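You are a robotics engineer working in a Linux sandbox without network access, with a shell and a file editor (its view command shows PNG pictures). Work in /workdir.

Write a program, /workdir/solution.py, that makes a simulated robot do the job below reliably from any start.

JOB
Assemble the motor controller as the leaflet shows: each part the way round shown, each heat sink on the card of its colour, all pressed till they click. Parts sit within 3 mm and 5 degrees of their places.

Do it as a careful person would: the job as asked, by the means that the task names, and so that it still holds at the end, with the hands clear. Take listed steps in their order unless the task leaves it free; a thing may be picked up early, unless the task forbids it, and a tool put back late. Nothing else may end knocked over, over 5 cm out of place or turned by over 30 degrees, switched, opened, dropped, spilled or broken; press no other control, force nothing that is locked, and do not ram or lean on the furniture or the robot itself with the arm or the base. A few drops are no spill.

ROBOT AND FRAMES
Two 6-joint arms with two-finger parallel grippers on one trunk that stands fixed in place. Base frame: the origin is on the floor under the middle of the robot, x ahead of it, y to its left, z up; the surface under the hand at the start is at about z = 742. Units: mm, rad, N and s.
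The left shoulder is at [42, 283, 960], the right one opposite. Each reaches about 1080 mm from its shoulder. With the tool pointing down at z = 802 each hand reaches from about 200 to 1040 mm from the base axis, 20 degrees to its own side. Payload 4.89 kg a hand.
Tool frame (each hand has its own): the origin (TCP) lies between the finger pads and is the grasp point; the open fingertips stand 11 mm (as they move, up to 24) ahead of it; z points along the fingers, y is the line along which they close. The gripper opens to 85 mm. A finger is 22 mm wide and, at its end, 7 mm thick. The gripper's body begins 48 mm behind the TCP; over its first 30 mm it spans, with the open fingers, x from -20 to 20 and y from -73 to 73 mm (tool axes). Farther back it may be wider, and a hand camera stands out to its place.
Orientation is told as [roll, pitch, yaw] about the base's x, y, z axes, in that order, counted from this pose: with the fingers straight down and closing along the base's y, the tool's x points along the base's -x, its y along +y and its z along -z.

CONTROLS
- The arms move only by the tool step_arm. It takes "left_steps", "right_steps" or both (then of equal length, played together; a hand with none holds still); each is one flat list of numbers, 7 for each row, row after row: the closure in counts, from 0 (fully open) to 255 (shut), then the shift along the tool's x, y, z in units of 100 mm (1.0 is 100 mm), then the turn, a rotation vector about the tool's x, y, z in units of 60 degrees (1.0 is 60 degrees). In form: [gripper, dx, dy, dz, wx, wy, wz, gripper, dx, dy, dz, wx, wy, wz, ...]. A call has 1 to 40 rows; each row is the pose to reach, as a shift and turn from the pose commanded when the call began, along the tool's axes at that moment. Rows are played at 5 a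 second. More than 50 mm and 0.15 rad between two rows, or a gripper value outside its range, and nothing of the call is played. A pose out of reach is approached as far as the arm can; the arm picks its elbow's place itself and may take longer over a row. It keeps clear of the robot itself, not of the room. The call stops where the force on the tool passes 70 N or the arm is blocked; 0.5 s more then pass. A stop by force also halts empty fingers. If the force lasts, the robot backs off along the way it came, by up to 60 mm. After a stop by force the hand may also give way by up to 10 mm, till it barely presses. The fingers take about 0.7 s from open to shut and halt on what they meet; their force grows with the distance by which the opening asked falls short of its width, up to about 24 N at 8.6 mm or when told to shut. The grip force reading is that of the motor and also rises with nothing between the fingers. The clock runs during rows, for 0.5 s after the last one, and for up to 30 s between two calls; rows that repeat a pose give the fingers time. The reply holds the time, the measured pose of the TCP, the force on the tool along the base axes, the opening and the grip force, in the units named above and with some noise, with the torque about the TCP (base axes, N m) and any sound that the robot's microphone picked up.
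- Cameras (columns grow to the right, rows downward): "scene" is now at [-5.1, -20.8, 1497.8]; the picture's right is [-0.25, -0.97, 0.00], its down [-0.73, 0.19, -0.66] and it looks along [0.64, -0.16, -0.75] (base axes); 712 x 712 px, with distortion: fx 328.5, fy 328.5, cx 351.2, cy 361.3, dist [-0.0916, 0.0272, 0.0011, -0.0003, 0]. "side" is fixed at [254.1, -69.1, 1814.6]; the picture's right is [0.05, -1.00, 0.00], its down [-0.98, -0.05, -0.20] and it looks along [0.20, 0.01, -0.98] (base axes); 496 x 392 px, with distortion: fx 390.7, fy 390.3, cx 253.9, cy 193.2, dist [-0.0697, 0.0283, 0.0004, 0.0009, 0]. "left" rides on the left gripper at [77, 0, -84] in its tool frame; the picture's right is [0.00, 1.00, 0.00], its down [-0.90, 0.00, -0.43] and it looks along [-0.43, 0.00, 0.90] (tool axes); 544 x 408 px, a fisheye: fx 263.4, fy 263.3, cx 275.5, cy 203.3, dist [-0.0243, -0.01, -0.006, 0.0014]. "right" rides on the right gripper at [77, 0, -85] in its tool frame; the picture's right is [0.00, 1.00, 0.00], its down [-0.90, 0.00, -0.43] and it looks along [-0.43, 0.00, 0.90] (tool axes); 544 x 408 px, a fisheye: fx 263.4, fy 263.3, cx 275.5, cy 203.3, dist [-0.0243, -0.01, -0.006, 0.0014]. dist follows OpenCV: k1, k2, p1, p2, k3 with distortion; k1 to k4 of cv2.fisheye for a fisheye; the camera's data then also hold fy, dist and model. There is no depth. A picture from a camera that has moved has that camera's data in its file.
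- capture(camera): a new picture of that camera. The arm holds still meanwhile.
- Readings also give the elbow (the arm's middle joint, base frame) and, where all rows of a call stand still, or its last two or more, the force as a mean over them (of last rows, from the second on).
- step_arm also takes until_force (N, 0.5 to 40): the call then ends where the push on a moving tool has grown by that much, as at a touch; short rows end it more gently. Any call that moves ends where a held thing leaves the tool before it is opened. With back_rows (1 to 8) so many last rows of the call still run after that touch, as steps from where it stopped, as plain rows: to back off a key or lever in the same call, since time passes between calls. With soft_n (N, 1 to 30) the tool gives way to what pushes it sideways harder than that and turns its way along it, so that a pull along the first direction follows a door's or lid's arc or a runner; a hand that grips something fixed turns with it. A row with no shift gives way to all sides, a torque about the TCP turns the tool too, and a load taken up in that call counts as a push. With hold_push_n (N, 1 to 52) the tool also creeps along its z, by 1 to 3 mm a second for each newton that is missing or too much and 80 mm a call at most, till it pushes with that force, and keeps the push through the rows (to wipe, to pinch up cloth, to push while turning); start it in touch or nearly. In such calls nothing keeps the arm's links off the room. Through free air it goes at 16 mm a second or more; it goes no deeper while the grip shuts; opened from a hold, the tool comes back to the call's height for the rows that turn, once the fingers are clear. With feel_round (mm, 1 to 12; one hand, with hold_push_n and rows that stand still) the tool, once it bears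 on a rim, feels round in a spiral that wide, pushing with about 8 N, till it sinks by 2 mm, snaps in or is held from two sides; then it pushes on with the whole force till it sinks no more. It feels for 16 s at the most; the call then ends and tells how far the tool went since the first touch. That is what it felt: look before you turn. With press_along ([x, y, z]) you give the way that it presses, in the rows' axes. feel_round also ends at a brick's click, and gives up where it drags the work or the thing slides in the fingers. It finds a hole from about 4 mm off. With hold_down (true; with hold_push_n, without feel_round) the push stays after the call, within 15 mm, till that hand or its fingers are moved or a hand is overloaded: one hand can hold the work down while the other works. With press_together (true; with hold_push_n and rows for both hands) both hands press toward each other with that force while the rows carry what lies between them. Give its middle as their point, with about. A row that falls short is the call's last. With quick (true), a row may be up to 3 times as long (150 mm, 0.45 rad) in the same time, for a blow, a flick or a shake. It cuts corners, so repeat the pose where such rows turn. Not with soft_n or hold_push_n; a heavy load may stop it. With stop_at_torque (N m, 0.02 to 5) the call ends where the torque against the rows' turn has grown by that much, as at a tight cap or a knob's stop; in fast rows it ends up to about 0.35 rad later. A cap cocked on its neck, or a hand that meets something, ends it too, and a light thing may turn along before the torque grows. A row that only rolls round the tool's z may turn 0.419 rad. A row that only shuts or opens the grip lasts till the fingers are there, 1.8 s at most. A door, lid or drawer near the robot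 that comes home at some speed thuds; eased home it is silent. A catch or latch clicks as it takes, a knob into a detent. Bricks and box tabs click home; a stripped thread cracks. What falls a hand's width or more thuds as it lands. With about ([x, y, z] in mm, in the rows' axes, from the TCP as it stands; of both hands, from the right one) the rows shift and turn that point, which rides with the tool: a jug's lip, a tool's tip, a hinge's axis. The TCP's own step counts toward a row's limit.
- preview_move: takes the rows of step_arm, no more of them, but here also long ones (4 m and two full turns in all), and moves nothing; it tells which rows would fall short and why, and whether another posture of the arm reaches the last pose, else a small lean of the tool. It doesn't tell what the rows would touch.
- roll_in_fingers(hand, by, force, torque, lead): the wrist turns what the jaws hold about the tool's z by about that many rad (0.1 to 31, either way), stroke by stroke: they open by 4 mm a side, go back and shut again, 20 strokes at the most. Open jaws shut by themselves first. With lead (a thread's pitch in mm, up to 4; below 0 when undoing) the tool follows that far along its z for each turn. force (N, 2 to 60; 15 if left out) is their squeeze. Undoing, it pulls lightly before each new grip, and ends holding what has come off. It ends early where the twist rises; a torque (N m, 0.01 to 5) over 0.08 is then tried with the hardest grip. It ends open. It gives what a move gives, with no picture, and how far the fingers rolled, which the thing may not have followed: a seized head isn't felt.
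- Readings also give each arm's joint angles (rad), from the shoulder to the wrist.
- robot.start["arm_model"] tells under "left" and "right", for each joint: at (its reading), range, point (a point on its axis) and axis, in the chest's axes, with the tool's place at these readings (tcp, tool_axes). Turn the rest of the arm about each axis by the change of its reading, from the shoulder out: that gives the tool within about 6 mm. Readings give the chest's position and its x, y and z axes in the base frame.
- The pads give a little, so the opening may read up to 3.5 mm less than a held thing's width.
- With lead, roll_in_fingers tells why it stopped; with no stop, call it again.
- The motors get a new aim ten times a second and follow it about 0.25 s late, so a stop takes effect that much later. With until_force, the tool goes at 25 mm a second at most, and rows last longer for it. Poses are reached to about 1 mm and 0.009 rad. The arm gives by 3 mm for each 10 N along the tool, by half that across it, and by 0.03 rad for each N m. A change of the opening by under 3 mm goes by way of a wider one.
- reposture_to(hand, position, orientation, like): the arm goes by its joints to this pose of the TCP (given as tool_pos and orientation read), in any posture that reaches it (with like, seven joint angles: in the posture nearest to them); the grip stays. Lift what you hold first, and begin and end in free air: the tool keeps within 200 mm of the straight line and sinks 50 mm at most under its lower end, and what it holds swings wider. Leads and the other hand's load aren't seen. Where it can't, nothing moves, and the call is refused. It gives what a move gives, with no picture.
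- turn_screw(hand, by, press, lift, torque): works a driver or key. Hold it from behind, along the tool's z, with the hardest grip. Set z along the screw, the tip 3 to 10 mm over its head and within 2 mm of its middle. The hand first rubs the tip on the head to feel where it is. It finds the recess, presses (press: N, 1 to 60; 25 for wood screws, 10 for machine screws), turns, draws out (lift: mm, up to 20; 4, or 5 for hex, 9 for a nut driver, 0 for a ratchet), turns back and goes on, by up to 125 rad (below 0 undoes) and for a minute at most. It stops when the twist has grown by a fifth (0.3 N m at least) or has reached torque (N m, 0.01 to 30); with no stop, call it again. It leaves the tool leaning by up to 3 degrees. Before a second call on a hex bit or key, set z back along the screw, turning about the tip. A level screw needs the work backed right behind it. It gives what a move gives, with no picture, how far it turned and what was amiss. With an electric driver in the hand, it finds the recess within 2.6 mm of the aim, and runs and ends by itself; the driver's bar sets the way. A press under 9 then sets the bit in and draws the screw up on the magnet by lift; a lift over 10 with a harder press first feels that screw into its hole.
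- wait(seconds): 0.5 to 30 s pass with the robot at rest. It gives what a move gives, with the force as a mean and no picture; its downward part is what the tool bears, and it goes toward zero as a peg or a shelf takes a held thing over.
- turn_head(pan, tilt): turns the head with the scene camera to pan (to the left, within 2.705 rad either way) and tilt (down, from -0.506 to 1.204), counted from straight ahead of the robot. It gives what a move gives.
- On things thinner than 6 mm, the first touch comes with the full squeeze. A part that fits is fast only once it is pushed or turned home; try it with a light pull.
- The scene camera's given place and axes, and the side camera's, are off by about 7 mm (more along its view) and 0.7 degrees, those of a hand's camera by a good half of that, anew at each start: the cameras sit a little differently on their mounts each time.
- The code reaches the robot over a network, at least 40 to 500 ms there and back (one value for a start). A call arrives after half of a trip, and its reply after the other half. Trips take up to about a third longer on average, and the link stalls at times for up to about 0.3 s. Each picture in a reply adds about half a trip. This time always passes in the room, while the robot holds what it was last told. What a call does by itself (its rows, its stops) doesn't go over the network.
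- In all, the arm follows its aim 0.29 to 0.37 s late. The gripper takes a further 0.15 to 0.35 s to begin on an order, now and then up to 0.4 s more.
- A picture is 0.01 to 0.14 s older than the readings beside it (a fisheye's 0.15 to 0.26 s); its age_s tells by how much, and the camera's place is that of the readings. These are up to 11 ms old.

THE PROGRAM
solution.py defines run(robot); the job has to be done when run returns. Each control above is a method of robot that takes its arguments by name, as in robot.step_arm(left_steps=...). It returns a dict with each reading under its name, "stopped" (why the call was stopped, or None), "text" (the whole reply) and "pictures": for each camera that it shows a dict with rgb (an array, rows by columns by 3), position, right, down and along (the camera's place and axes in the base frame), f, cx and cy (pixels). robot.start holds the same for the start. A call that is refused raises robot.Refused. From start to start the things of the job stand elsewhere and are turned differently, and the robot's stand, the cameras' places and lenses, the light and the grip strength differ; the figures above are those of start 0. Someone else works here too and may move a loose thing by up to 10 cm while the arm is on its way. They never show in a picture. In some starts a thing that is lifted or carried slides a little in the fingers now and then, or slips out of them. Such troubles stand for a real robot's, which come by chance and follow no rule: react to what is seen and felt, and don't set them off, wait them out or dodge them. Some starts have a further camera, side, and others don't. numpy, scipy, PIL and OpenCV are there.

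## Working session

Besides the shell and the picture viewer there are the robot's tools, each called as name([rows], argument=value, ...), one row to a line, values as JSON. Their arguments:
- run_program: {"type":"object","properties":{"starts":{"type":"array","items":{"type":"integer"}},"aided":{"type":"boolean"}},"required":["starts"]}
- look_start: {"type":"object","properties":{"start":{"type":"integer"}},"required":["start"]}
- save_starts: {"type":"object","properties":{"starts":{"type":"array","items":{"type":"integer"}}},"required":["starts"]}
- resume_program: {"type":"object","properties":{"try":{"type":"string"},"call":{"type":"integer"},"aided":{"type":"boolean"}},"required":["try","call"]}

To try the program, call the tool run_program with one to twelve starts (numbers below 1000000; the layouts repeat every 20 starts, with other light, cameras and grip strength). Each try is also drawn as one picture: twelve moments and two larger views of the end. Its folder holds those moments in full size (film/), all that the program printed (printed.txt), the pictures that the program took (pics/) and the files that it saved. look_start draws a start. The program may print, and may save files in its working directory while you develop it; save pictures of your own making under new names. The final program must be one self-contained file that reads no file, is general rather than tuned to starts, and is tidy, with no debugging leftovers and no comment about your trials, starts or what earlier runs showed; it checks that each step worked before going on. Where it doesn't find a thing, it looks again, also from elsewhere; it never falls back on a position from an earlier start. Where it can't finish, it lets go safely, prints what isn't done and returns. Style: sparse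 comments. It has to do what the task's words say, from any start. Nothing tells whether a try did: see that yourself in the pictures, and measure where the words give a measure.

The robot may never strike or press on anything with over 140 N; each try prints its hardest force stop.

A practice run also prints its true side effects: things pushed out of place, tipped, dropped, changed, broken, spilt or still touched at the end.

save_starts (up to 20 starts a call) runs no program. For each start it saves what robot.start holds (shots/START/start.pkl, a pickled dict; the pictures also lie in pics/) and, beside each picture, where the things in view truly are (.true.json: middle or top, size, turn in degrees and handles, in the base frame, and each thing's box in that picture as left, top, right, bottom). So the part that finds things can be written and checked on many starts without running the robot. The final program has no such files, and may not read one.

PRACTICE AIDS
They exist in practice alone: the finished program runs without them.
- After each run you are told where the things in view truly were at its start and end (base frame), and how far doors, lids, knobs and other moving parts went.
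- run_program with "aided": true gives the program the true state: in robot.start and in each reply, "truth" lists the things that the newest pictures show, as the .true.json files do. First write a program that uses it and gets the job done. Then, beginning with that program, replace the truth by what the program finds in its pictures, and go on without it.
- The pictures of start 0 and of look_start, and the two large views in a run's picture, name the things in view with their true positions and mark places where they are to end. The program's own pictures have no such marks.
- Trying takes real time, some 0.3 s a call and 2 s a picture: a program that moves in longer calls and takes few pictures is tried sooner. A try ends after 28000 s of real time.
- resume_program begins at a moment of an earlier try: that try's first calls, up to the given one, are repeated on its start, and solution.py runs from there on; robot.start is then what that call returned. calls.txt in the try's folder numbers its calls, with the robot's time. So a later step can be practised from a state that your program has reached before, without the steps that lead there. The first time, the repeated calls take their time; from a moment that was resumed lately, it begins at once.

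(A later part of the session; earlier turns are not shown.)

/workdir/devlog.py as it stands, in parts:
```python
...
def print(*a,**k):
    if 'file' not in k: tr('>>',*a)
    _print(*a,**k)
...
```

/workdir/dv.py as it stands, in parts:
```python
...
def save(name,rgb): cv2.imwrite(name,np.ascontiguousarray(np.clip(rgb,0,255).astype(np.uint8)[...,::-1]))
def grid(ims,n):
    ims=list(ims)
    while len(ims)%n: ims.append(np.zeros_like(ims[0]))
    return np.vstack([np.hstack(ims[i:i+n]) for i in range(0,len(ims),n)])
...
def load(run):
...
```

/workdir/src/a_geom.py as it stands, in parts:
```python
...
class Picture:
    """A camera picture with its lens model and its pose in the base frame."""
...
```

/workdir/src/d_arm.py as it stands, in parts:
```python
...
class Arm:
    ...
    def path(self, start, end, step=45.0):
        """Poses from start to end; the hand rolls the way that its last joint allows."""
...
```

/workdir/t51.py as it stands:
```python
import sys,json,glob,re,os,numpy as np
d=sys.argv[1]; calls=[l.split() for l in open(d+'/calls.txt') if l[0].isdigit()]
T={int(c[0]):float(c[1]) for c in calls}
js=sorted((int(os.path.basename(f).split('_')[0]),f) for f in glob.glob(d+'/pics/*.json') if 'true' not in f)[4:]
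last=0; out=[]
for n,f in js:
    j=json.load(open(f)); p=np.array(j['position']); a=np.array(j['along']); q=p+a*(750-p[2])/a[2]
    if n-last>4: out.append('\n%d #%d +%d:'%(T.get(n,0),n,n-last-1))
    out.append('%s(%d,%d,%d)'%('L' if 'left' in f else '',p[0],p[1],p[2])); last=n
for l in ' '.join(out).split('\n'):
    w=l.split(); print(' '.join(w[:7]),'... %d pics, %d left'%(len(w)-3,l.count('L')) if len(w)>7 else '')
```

```bash
cd /workdir && python t51.py runs/040_start5002 | cut -c1-120 | sed -n '24,60p'; grep -E "=====|end cpu|TROUBLE" runs/035_start62/trace.txt | cut -c1-70 | tail -9; cat > t52.py <<'EOF'
from dv import *
import os
def seq(d):
    js=sorted((int(os.path.basename(f).split('_')[0]),f) for f in glob.glob(d+'/pics/*.json') if 'true' not in f)[4:]
    return js
def pic(f):
    j=json.load(open(f)); j['rgb']=cv2.imread(f[:-5]+'.png')[...,::-1]; return Picture(j)
if __name__=='__main__':
    js=seq('runs/040_start5017'); ims=[]
    for n,f in js[6:20]: print(n,pic(f).eye,end='; ')
    for k in (7,8,9,12): ims.append(pic(js[k][1]).rgb)
    k=[i for i,(n,f) in enumerate(js) if n==936][0]
    for n,f in js[k-14:k+1]: print(n,pic(f).eye,end='; ')
    ims+=[pic(js[k-1][1]).rgb,pic(js[k-3][1]).rgb]
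    save('o.png',grid(ims,2))
EOF
python t52.py
```

```text
582 #302 +9: (570,-202,901) 
642 #320 +17: (839,-448,935) 
666 #331 +10: (535,-202,900) 
706 #350 +18: (836,-400,932) 
734 #360 +9: (839,-399,932) (832,-443,945) 
773 #378 +15: (475,-76,930) (489,-153,919) 
798 #393 +10: (561,-247,861) 
818 #404 +10: (654,-354,935) 
864 #419 +14: (458,-18,932) (568,24,919) 
945 #435 +12: (529,-248,859) 
1009 #454 +18: (694,-203,932) L(687,-46,969) L(803,-114,991) L(576,-171,917) ... 85 pics, 44 left
1837 #668 +11: (608,264,933) (684,170,982) (478,241,1004) (532,349,983) ... 52 pics, 26 left
2177 #798 +14: (474,-74,930) (494,-152,917) 
2201 #811 +9: (529,-245,860) 
2218 #823 +11: (769,44,930) 
2237 #834 +10: (536,-117,894) 
2256 #846 +11: (486,208,931) 
0 #855 +8: (614,-140,897) 
0 #872 +16: (593,-396,929) 
0 #881 +8: (615,-238,903) 
0 #893 +11: (794,-145,929) 
0 #904 +10: (615,-325,905) 
 758 #311 ===== relay (54, -52, 1) cpu 180 617
 802 #328 ===== red fuse (98, 20, 2.6) cpu 188 617
 880 #352 >> TROUBLE the fingers missed the red fuse
 980 #388 ===== yellow fuse (98, -12, 2.6) cpu 251 617
1076 #424 ===== display (-34, -49, 0.5) cpu 277 617
1114 #443 ===== processor (-88, -49, 2.5) cpu 281 617
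1155 #461 ===== knob (12, -50, 7) cpu 284 617
1186 #478 ===== knob (98, -48, 7) cpu 287 617
1226 #500 end cpu 290
18 [ 483.6 -188.6  972.9]; 21 [398.2 110.8 984.7]; 24 [833.2 110.2 982.9]; 28 [ 833.8 -428.6  984.3]; 31 [ 719.6 -414.5  938.6]; 45 [703.1 -80.5 931.7]; 48 [ 585.4 -108.3  984.1]; 50 [ 625.8   15.5 1005. ]; 53 [ 696.2 -189.6  985.4]; 55 [517.6 -26.4 983. ]; 58 [ 599.5 -217.9  982.1]; 60 [736.8  10.1 984.6]; 63 [ 788.6 -101.  1006.2]; 65 [ 517.4 -171.7  986.2]; 897 [ 776.4 -445.3  983. ]; 899 [714.8 201.2 980.8]; 902 [ 489.2 -455.9 1004.4]; 904 [ 635.4 -416.8  983.5]; 906 [ 865.4 -128.6  984.1]; 908 [ 700.5 -315.7 1004.9]; 911 [856.7 252.3 985.3]; 914 [ 779.7 -377.8 1005.3]; 916 [554.5  81.  988.8]; 918 [ 423.5 -403.5 1001.5]; 920 [ 649.4 -236.9  952.7]; 923 [ 756.9 -269.1  921.2]; 925 [ 633.3 -340.   920.7]; 927 [ 708.1 -134.7  922.6]; 936 [465.4 -36.6 931.2]; 
```

View /workdir/o.png

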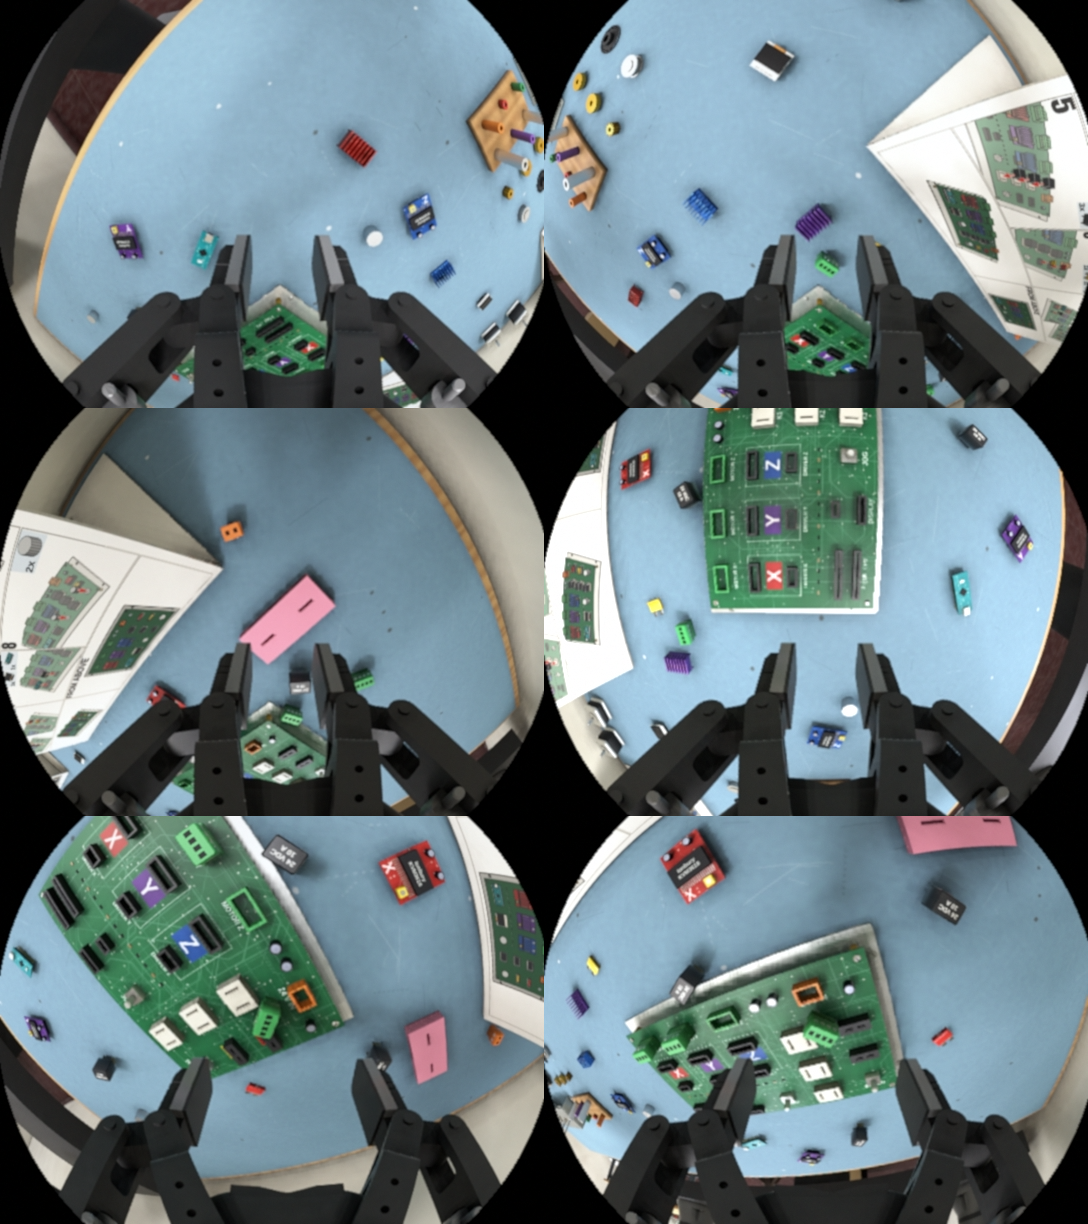

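```bash
cd /workdir && cat > t53.py <<'EOF'
from t52 import *
d='runs/040_start5017'; js=seq(d)
print(' '.join('%d:%s%d,%d,%d'%(n,'L'*('left' in f),*json.load(open(f))['position']) for n,f in js[11:158]))
d='runs/040_start5002'; js=seq(d)
print(); print(' '.join('%d:%s%d,%d,%d'%(n,'L'*('left' in f),*json.load(open(f))['position']) for n,f in js if 435<=n<=800 and 'left' not in f))
F=dict(js); save('o.png',grid([pic(F[n]).rgb for n in (435,454,668)]+[pic([f for n,f in js if n<668][-1]).rgb],2))
EOF
python t53.py
```

```text
45:703,-80,931 48:585,-108,984 50:625,15,1005 53:696,-189,985 55:517,-26,983 58:599,-217,982 60:736,10,984 63:788,-101,1006 65:517,-171,986 68:466,-89,985 70:552,49,985 74:675,81,983 76:656,-99,984 80:795,-190,984 82:683,-281,1005 86:L676,-21,970 88:L417,-170,990 91:L565,-269,914 93:L590,-159,925 95:L449,-12,972 98:L807,-2,1002 100:L588,123,1003 102:L746,83,1005 105:L826,-107,982 107:L486,56,1003 109:L578,-47,982 111:L697,-148,983 114:L517,-210,982 116:L403,-81,1001 118:L655,-258,982 121:L511,-118,1004 124:L663,143,1003 127:L845,-25,1001 129:L729,-54,1003 133:788,-262,1004 135:510,161,1004 138:755,159,980 140:669,-58,957 142:727,-152,921 145:588,-128,921 147:756,13,920 149:671,-155,956 153:776,-191,921 155:653,-262,921 157:727,-57,920 160:671,-103,957 163:782,-101,921 165:691,-208,921 168:690,7,920 170:374,-448,985 172:525,-322,1003 174:634,-399,985 177:443,-259,1006 179:775,-330,983 181:585,-322,1006 183:529,-397,1006 187:256,41,984 189:867,-207,982 191:701,-379,1006 194:459,-329,984 196:367,-255,1006 198:364,-122,1005 200:523,-262,1004 204:L405,18,1003 206:L854,71,982 208:L563,2,1003 211:L451,-199,1002 214:L384,-336,1003 216:L350,-178,1001 218:L493,-60,1002 220:L450,99,1005 222:L616,80,983 224:L571,-159,1003 226:L362,-42,1002 229:L716,-260,984 232:L846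,-143,1003 234:L589,183,1004 237:762,-397,1003 240:629,-301,1005 242:664,203,1003 244:645,-227,959 246:627,-338,922 248:537,-230,921 251:752,-266,921 253:669,-66,971 255:691,-177,933 257:567,-106,933 259:782,-69,932 261:669,-161,970 263:727,-256,932 266:588,-231,933 268:755,-89,932 270:853,-311,984 272:549,-436,1006 274:634,-418,985 276:443,-382,1005 279:847,-253,1004 281:720,-338,1004 283:715,-447,985 285:874,-428,983 287:230,-139,1008 289:465,-506,982 292:914,-86,981 294:391,202,1002 297:833,169,983 300:189,119,1001 303:305,-308,983 305:912,-288,986 307:733,242,985 309:572,-488,984 311:363,63,1003 313:792,70,983 315:524,102,1005 318:492,-409,985 320:665,-52,968 322:648,-163,932 324:556,-54,932 326:771,-91,932 328:672,-105,957 330:693,-215,921 332:571,-143,921 334:784,-105,922 338:545,268,983 341:269,-60,1003 343:803,-487,983 345:284,-449,984 348:913,19,984 350:634,279,982 352:261,-239,1004 354:666,-487,983 356:290,159,1001 360:913,-330,985 363:788,240,1004 366:913,-170,985 368:714,-113,969 372:819,-147,934 374:695,-218,934 376:769,-14,934 378:713,-168,969 381:818,-204,934 384:769,-69,933 386:695,-275,933 389:714,-247,970 391:610,-287,932 393:659,-154,932 395:734,-358,934 397:806,5,938

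435:529,-248,859 454:694,-203,932 480:714,143,1006 483:599,239,1005 487:803,209,984 516:750,-239,1003 518:625,-260,983 520:817,-203,1006 523:530,-243,1004 526:684,-139,984 528:610,24,1004 530:454,-24,1005 532:755,-25,1006 534:765,-329,984 536:644,-338,984 539:471,-163,1005 541:547,-323,1004 544:578,-179,1005 546:831,44,1004 578:515,245,1006 580:675,204,1005 582:835,164,1005 612:729,-398,1006 614:875,-255,1006 616:578,-398,1004 618:841,-331,982 620:874,-151,983 622:766,49,983 624:698,-282,1006 626:412,-123,1006 628:479,-359,1005 630:570,-262,1005 632:762,-170,986 636:664,0,984 639:736,307,947 642:539,160,1005 645:910,137,1005 648:775,123,1006 650:621,260,956 652:704,191,921 654:537,333,920 656:565,167,921 668:608,264,933 670:684,170,982 673:478,241,1004 676:532,349,983 678:571,165,1006 707:648,-158,983 709:644,-58,984 711:752,-199,1005 713:645,-258,984 715:539,-160,1004 717:538,-58,1002 719:765,-88,983 721:715,16,1005 723:771,-298,1004 725:817,-162,1004 728:552,-261,1006 730:473,-183,1004 733:579,20,1003 735:704,-119,985 770:646,-379,984 772:818,-242,1004 774:415,-29,986 776:631,-243,957 778:737,-203,920 781:688,-336,920 783:614,-132,920 798:474,-74,930
```

View /workdir/o.png

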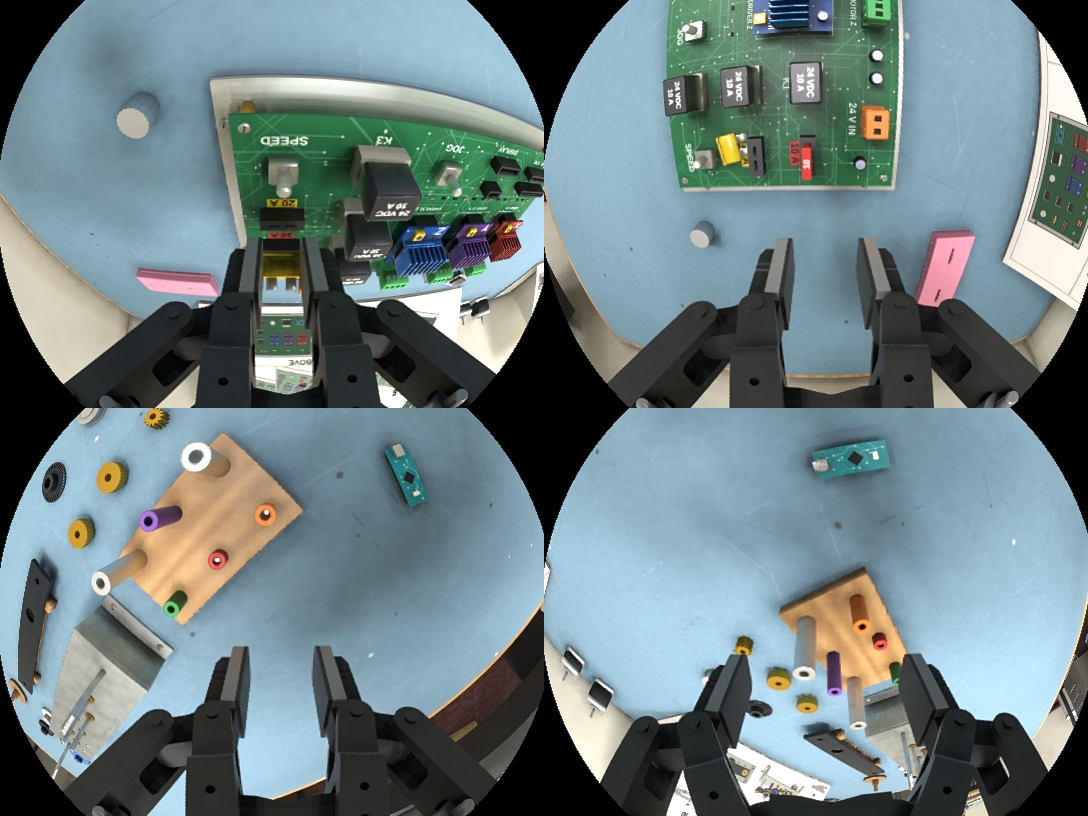

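```bash
cd /workdir && wc -l src/*.py && cat src/e_bench.py
```

```text
   283 src/a_geom.py
   202 src/b_models.py
   260 src/c_see.py
   171 src/d_arm.py
   172 src/e_bench.py
   105 src/e_stray.py
   210 src/f_plan.py
   547 src/g_job.py
  1950 total


class Bench:
    """What is known of the table: the board, the parts and where it is bare."""

    def __init__(self, board):
        self.board, self.loose, self.fitted, self.upset = board, [], [], set()
        self.failed_picks, self.set_downs = [], []
        self.corner = np.round(board[:2, 3]) - (460, 520)
        self.cells = level_grid(self.corner + 0.5, self.corner + (960, 1200), 0, 2.0)
        self.bare = np.zeros(self.cells.shape[:2], bool)
        self.searched = np.zeros_like(self.bare)

    @property
    def table(self):
        return self.board[2, 3] - BOARD_HEIGHT

    def around(self, point, radius):
        return np.linalg.norm(self.cells[..., :2] - point[:2], axis=2) < radius

    def assembly(self, near=np.zeros(3), radius=np.inf):
        """The board with what is fitted to it, as far as it lies near a point of its frame."""
        fitted = [(np.add(p[0], foot), *p[1:]) for kind, foot in self.fitted for p in kind.shape.pieces]
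        pieces = [p for p in BOARD.pieces[1:] + fitted if np.linalg.norm(np.subtract(p[0], near)[:2]) < radius]
        return Shape(BOARD.pieces[:1] + pieces, 2.0)

    def things(self, without=None):
        return [(BOARD, self.board), (BASE, self.board),
                *((kind.shape, self.board @ shift(*foot)) for kind, foot in self.fitted),
                *((part.kind.shape, part.pose) for part in self.loose if part is not without)]

    def needs(self, kind):
        return sum(name == kind.name for name, _ in STEPS) - sum(other is kind for other, _ in self.fitted)

    def on_plate(self, points, margin):
        return (np.abs(apply(inv(self.board), points)[..., :2]) < BASE.high[:2] + margin).all(-1)

    def could_fall_to(self, point, radius):
        """Whether a point is near the board, or on ground that was once seen bare; other things lie elsewhere."""
        ground = self.bare[self.around(point, 8)]
        return np.linalg.norm(point - self.board[:3, 3]) < radius or ground.sum() > 0.7 * ground.size

    def recall(self, part):
        """A part on its end can look alike from both sides; one that was just set down there lies as it was put."""
        for goal in self.set_downs[-1:]:
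            middle, turned = apply(goal, part.kind.shape.centre), goal[:3, 2] @ part.pose[:3, 2] < -0.9
            if abs(goal[2, 2]) < 0.1 and turned and np.linalg.norm(middle - part.middle) < 8:
                part.pose, part.middle = goal, middle

    def mark_bare(self, picture):
        """Note where a picture shows the bare table; gives the cells that it shows at all."""
        picture.backdrops = [(BASE, self.board)]
        picture.backdrops += [(kind.block, self.board @ shift(*foot)) for kind, foot in self.fitted]
        floor = self.cells + self.table * UP
        sight = floor - picture.eye
        seen = np.linalg.norm(sight[..., :2], axis=2) < 1.8 * -sight[..., 2]
        seen[seen] = picture.sees(floor[seen], True)
        bare = seen & (family(picture.sample(picture.project(floor))) == 0)
        self.bare |= cv2.morphologyEx(np.uint8(bare), cv2.MORPH_OPEN, np.ones((3, 3), np.uint8)) > 0
        return seen

    def take_in(self, picture, focus=None):
        """Learn from a picture which parts lie on the table; near focus, look afresh."""
        seen, floor = self.mark_bare(picture), self.cells + self.table * UP
        self.searched |= cv2.erode(np.uint8(self.shows_well(picture, floor, False)), np.ones((17, 17), np.uint8)) > 0

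        def in_focus(point):
            return focus is not None and np.linalg.norm((point - focus)[:2]) < 40

        before, self.loose, rivals, found, tried = [old for old in self.loose if self.needs(old.kind)], [], [], [], []
        for old in before:
            corners = old.middle + 0.7 * (old.kind.block.corners - old.kind.shape.centre)
            if in_focus(old.middle):
                rivals.append(old.followed(picture))
            elif not self.shows_well(picture, corners).all():
                self.loose.append(old)
            elif (new := old.seen_again(picture, 1)).fit > 0 and (new.distance > 0.8 * old.distance or new.fit > 0.7):
                (self.loose if old.fit > 0.72 else rivals).append(old)
        for near, kinds, alone in spot_blobs(picture, floor + 10 * UP):
            if any(np.linalg.norm((old.middle - near)[:2]) < 0.8 * old.kind.shape.radius for old in self.loose):
                continue
            for kind in filter(self.needs, kinds):
                repeat = any(other is kind and np.linalg.norm(near - place) < 6 for other, place in tried)
                fallen = kind in self.upset and self.could_fall_to(near, 380)
                if not repeat and (alone or in_focus(near) or fallen):
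                    tried.append((kind, near))
                    rests = kind.rests if fallen else kind.rests[:1]
                    found += [try_rest(picture, kind, rest, near, self.table) for rest in rests]
        found = [s.sharpened(picture) if s.distance < 240 else s for s in found
                 if s.fit > (0.25 if in_focus(s.middle) else 0.5) and s.share > 0.75]
        for new in sorted(found + rivals, key=lambda s: -s.score * (0.5 + s.edges) * (1 if s.lies_as_usual else 0.93)):
            corners = apply(new.pose, new.kind.shape.corners)
            leans = self.on_plate(corners[corners[:, 2] < self.table + 5.5], -2).any()
            if new.fit > 0.5 and not leans and not any(new.overlaps(old) for old in self.loose):
                self.loose.append(new)
        for old in before:
            if old.fit > 0.65 and not any(old.overlaps(new) for new in self.loose):
                self.searched &= ~self.around(old.middle, 130) | seen

    @staticmethod
    def shows_well(picture, points, against_table=True):
        sight = points - picture.eye
        good = (np.linalg.norm(sight[..., :2], axis=-1) < 1.1 * -sight[..., 2]) & (np.linalg.norm(sight, axis=-1) < 380)
        good[good] = picture.sees(points[good], against_table)
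        return good

    def take_away(self, part):
        self.loose = [other for other in self.loose if other is not part]
        self.bare |= self.around(part.middle, part.kind.shape.radius + 4)

    def heights(self, without):
        """The height over the table of whatever may stand on each square millimetre."""
        def fill(image, points, value, rim=0):
            hull = cv2.convexHull(np.int32((points[:, 1::-1] - self.corner[::-1]) * 16))
            cv2.fillConvexPoly(image, hull, float(value), shift=4)
            if rim:
                cv2.polylines(image, [hull], True, float(value), 2 * rim, shift=4)

        free = cv2.resize(np.uint8(self.bare), None, fx=2, fy=2, interpolation=cv2.INTER_NEAREST)
        fill(free, apply(self.board, BASE.corners), 1, 12)
        for part in [part for part in self.loose if part.fit > 0.6] + [without] * bool(without):
            corners = apply(part.pose, part.kind.shape.corners)
            sight = corners - part.eye
            fill(free, np.vstack([corners, part.eye + sight * (self.table - part.eye[2]) / sight[:, 2:]]), 1, 5)
        free = cv2.morphologyEx(free, cv2.MORPH_CLOSE, np.ones((7, 7), np.uint8))
        free = cv2.morphologyEx(free, cv2.MORPH_OPEN, np.ones((9, 9), np.uint8))
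        _, labels, stats, _ = cv2.connectedComponentsWithStats(free)
        free = labels == 1 + stats[1:, cv2.CC_STAT_AREA].argmax()

        # What is not known to be bare may rise away from the robot as the leaflet does; walls stand round the table.
        index = np.arange(len(free))[:, None]
        last_free = np.maximum.accumulate(np.where(free, index, -1), 0)
        next_free = np.minimum.accumulate(np.where(free, index, 2000)[::-1], 0)[::-1]
        heights = np.minimum(5 + 1.75 * (index - last_free), (next_free - last_free) ** 2 / 70).clip(30, 330)
        heights = np.float32(15 * np.ceil(heights / 15))
        heights[free | (last_free < 0)] = 0
        back, side = np.flatnonzero(free.sum(1) > 25)[-1], np.flatnonzero(free.sum(0) > 25)[0]
        heights[:, :side + 12] = np.minimum(heights[:, :side + 12], 45)
        heights[back + 12:], heights[:, :max(side - 26, 0)] = 2000, 2000

        blocks = np.vstack([apply(pose, shape.corners) for shape, pose in self.things(without)]).reshape(-1, 8, 3)
        known = np.zeros_like(heights)
        for block in sorted(blocks, key=lambda b: b[:, 2].max()):
            fill(known, block, np.ceil(block[:, 2].max() - self.table - 0.4))
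        return np.maximum(heights, known)


class Room:
    """For any point over the table, its level distance to the nearest thing that reaches as high."""

    def __init__(self, bench, without=None):
        heights = bench.heights(without)
        self.corner, self.table, self.levels = bench.corner, bench.table, np.unique(heights)
        gaps = (cv2.distanceTransform(np.uint8(heights < level), cv2.DIST_L2, 5) for level in self.levels)
        self.gaps = np.stack([cv2.convertScaleAbs(gap, alpha=2) for gap in gaps])

    def gap(self, points, radii=0):
        level = np.searchsorted(self.levels[:-1], points[..., 2] - radii - self.table - 0.5)
        cell = np.clip(points[..., :2] - self.corner + 0.5, 0, np.array(self.gaps.shape[1:]) - 1).astype(int)
        return self.gaps[level, cell[..., 0], cell[..., 1]] / 2 - 0.5 - radii

    def clearance(self, arm, poses, width, play=0.0, load=np.zeros((0, 3))):
        """The room round arm, gripper and load at each tool pose; below zero if they touch or it is out of reach."""
        reach, _, links = arm.posture(poses)
        room = np.minimum(self.gap(links, arm.girth).min(1), reach)
        points, radii = gripper_points(width, play)
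        points, radii = np.float32(np.vstack([points, load])), np.float32(np.append(radii, np.zeros(len(load))))
        for some in (np.s_[::16], np.s_[:]):
            for ok in np.array_split(np.flatnonzero(room > 0), 1 + len(poses) // 1000):
                turn, place = np.float32(poses[ok, :3, :3]), np.float32(poses[ok, None, :3, 3])
                room[ok] = np.minimum(room[ok], self.gap(points[some] @ turn.mT + place, radii[some]).min(1))
        return room
```

```bash
cd /workdir && cat src/e_stray.py
```

```text
def colour_cost(rgb, colour, light, glare, mean=None):
    """How unlikely each colour is for a paint, given the mean and spread of the light on it and of the glare."""
    mean = light[0] * colour + glare[0] if mean is None else mean
    spread = light[1] ** 2 * np.outer(colour, colour) + glare[1] ** 2 + 36 * np.eye(3)
    off = np.float32(rgb - mean)
    distance = (off @ np.float32(np.linalg.inv(spread)) * off).sum(-1)
    return 3 * np.log1p(distance / 3) + 0.5 * np.linalg.slogdet(spread)[1]


def paint_cost(rgb, paint, facing_up):
    colour = COLOURS[paint]
    if not facing_up:
        return colour_cost(rgb, colour, (0.45, 0.18), (5, 16))
    return colour_cost(rgb, colour, *((0.8, 0.25), (25, 40)) if np.ptp(colour) > 20 else ((1, 0.3), (12, 30)))


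def surface_cost(rgb, paint, there, cost, span):
    """The same for a wide surface, whose colour is taken from the likely pixels round about."""
    weight = np.float32(there / (1 + (cost - cost.min()) ** 2 / 4) + 1e-6)
    mean, total = (cv2.blur(image, (span, span)) for image in (rgb * weight[..., None], weight))
    return colour_cost(rgb, COLOURS[paint], (0, 0.17), (0, 12), mean / total[..., None])


class Evidence:
    """For each ray of a picture, how much better a kind's paints explain it than what is known to be there."""

    def __init__(self, picture, bench, kind, middle, radius, cell):
        self.eye, self.cell, self.kind, picture.backdrops = picture.eye, cell, kind, []
        self.grid = level_grid(middle[:2] - radius, middle[:2] + radius, middle[2], cell)
        rgb, rays = picture.sample(picture.project(self.grid)), (self.grid - self.eye).reshape(-1, 3)
        depth, look = np.full(len(rays), np.inf), np.ones(len(rays), int)
        for shape, pose in bench.things():
            back = inv(pose)
            if shape.radius + 1.5 * radius > np.linalg.norm(apply(pose, shape.centre) - middle):
                far, piece, axis = shape.cast(apply(back, self.eye), rays @ back[:3, :3].T)
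                look = np.where(far < depth, 2 * shape.paint[piece] + (np.abs(pose[2, axis]) > 0.5), look)
                depth = np.minimum(depth, far)
        look = look.reshape(rgb.shape[:2])
        self.seen, known = picture.sees(self.grid), colour_cost(rgb, COLOURS[PAINT["pink"]], (0.85, 0.2), (5, 12))
        for value in np.unique(look):
            cost, there = paint_cost(rgb, value // 2, value % 2), (look == value) & self.seen
            if value in (2 * PAINT["table"] + 1, 2 * PAINT["board"] + 1):
                cost = surface_cost(rgb, value // 2, there, cost, int(50 / cell))
                cost = np.minimum(surface_cost(rgb, value // 2, there, cost, int(50 / cell)), cost + 1.5)
            near = cv2.dilate(np.uint8(there), np.ones((3, 3), np.uint8), iterations=int(1.5 / cell + 0.5)) > 0
            known[near] = np.minimum(known, cost + 0.5 * ~there)[near]
        self.gains = np.zeros((len(PAINTS), 2, *look.shape), np.float32)
        for paint in np.unique(kind.shape.paint):
            for up in (0, 1):
                self.gains[paint, up] = np.where(self.seen, np.tanh((known - paint_cost(rgb, paint, up) - 0.7) / 2), 0)

    def cells(self, sight):
        corner = self.grid[0, 0] - self.eye
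        cells = (sight[..., :2] * (corner[2] / sight[..., 2:]) - corner[:2]) / self.cell + 0.5
        return tuple(np.moveaxis(cells.clip(0, np.array(self.seen.shape) - 1).astype(int), -1, 0))

    def weigh(self, turns, middles):
        """For each way the part might lie, the evidence summed over the area that it would cover."""
        points, normals, paints = self.kind.skin
        sight = np.float32(points @ turns.mT + (middles - self.eye)[:, None])
        normals = np.float32(normals @ turns.mT)
        area = np.maximum(-(normals * unit(middles - self.eye)[:, None]).sum(2), 0)
        gains = self.gains[(paints, (normals[..., 2] > 0.5) * 1, *self.cells(sight))]
        return np.stack([(area * gains).sum(1), area.sum(1)])

    def heat(self, points):
        """How strongly something of the kind's size and colours shows at each point."""
        paints = self.kind.skin[2]
        gain = self.gains[np.bincount(paints, minlength=len(PAINTS)) > 0.2 * len(paints)].max((0, 1)).clip(0)
        return cv2.GaussianBlur(gain, (0, 0), 0.3 * self.kind.shape.radius / self.cell)[self.cells(points - self.eye)]


class Stray:
    """A part that lies anyhow, on the board or leaning on something; fit is the share of it that the views bear out."""

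    def __init__(self, views, near):
        self.kind, self.eye = views[0].kind, views[0].eye
        self.pose, self.fit = fit_anyhow(views, near)
        self.middle = apply(self.pose, self.kind.shape.centre)


def fit_anyhow(views, near):
    rng = np.random.default_rng(0)

    def weigh(turns, middles):
        return sum(view.weigh(turns, middles) for view in views)

    def scatter(turns, middles, count, size):
        turn = Rotation.from_rotvec(rng.normal(0, 0.1 * size, (count * len(turns), 3))).as_matrix()
        return turn @ np.tile(turns, (count, 1, 1)), np.tile(middles, (count, 1)) + rng.normal(0, size, (len(turn), 3))

    turns = Rotation.random(200, rng).as_matrix()
    middles = near + rng.normal(0, 4, (len(turns), 3))
    scores = weigh(turns, middles)[0]
    for size in np.geomspace(3.5, 0.3, 24):
        new = scatter(turns, middles, 1200 // len(turns), size)
        turns, middles, scores = (np.concatenate([a, b]).reshape(-1, len(scores), *a.shape[1:])
                                  for a, b in zip((turns, middles, scores), (*new, weigh(*new)[0])))
        keep = np.argsort(-scores.max(0))[:int(0.85 * scores.shape[1]) + 1]
        best = scores.argmax(0)[keep], keep
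        turns, middles, scores = turns[best], middles[best], scores[best]
    score, area = weigh(turns[:1], middles[:1])[:, 0]
    return frame(turns[0], middles[0]) @ shift(*-views[0].kind.shape.centre), score / area
```

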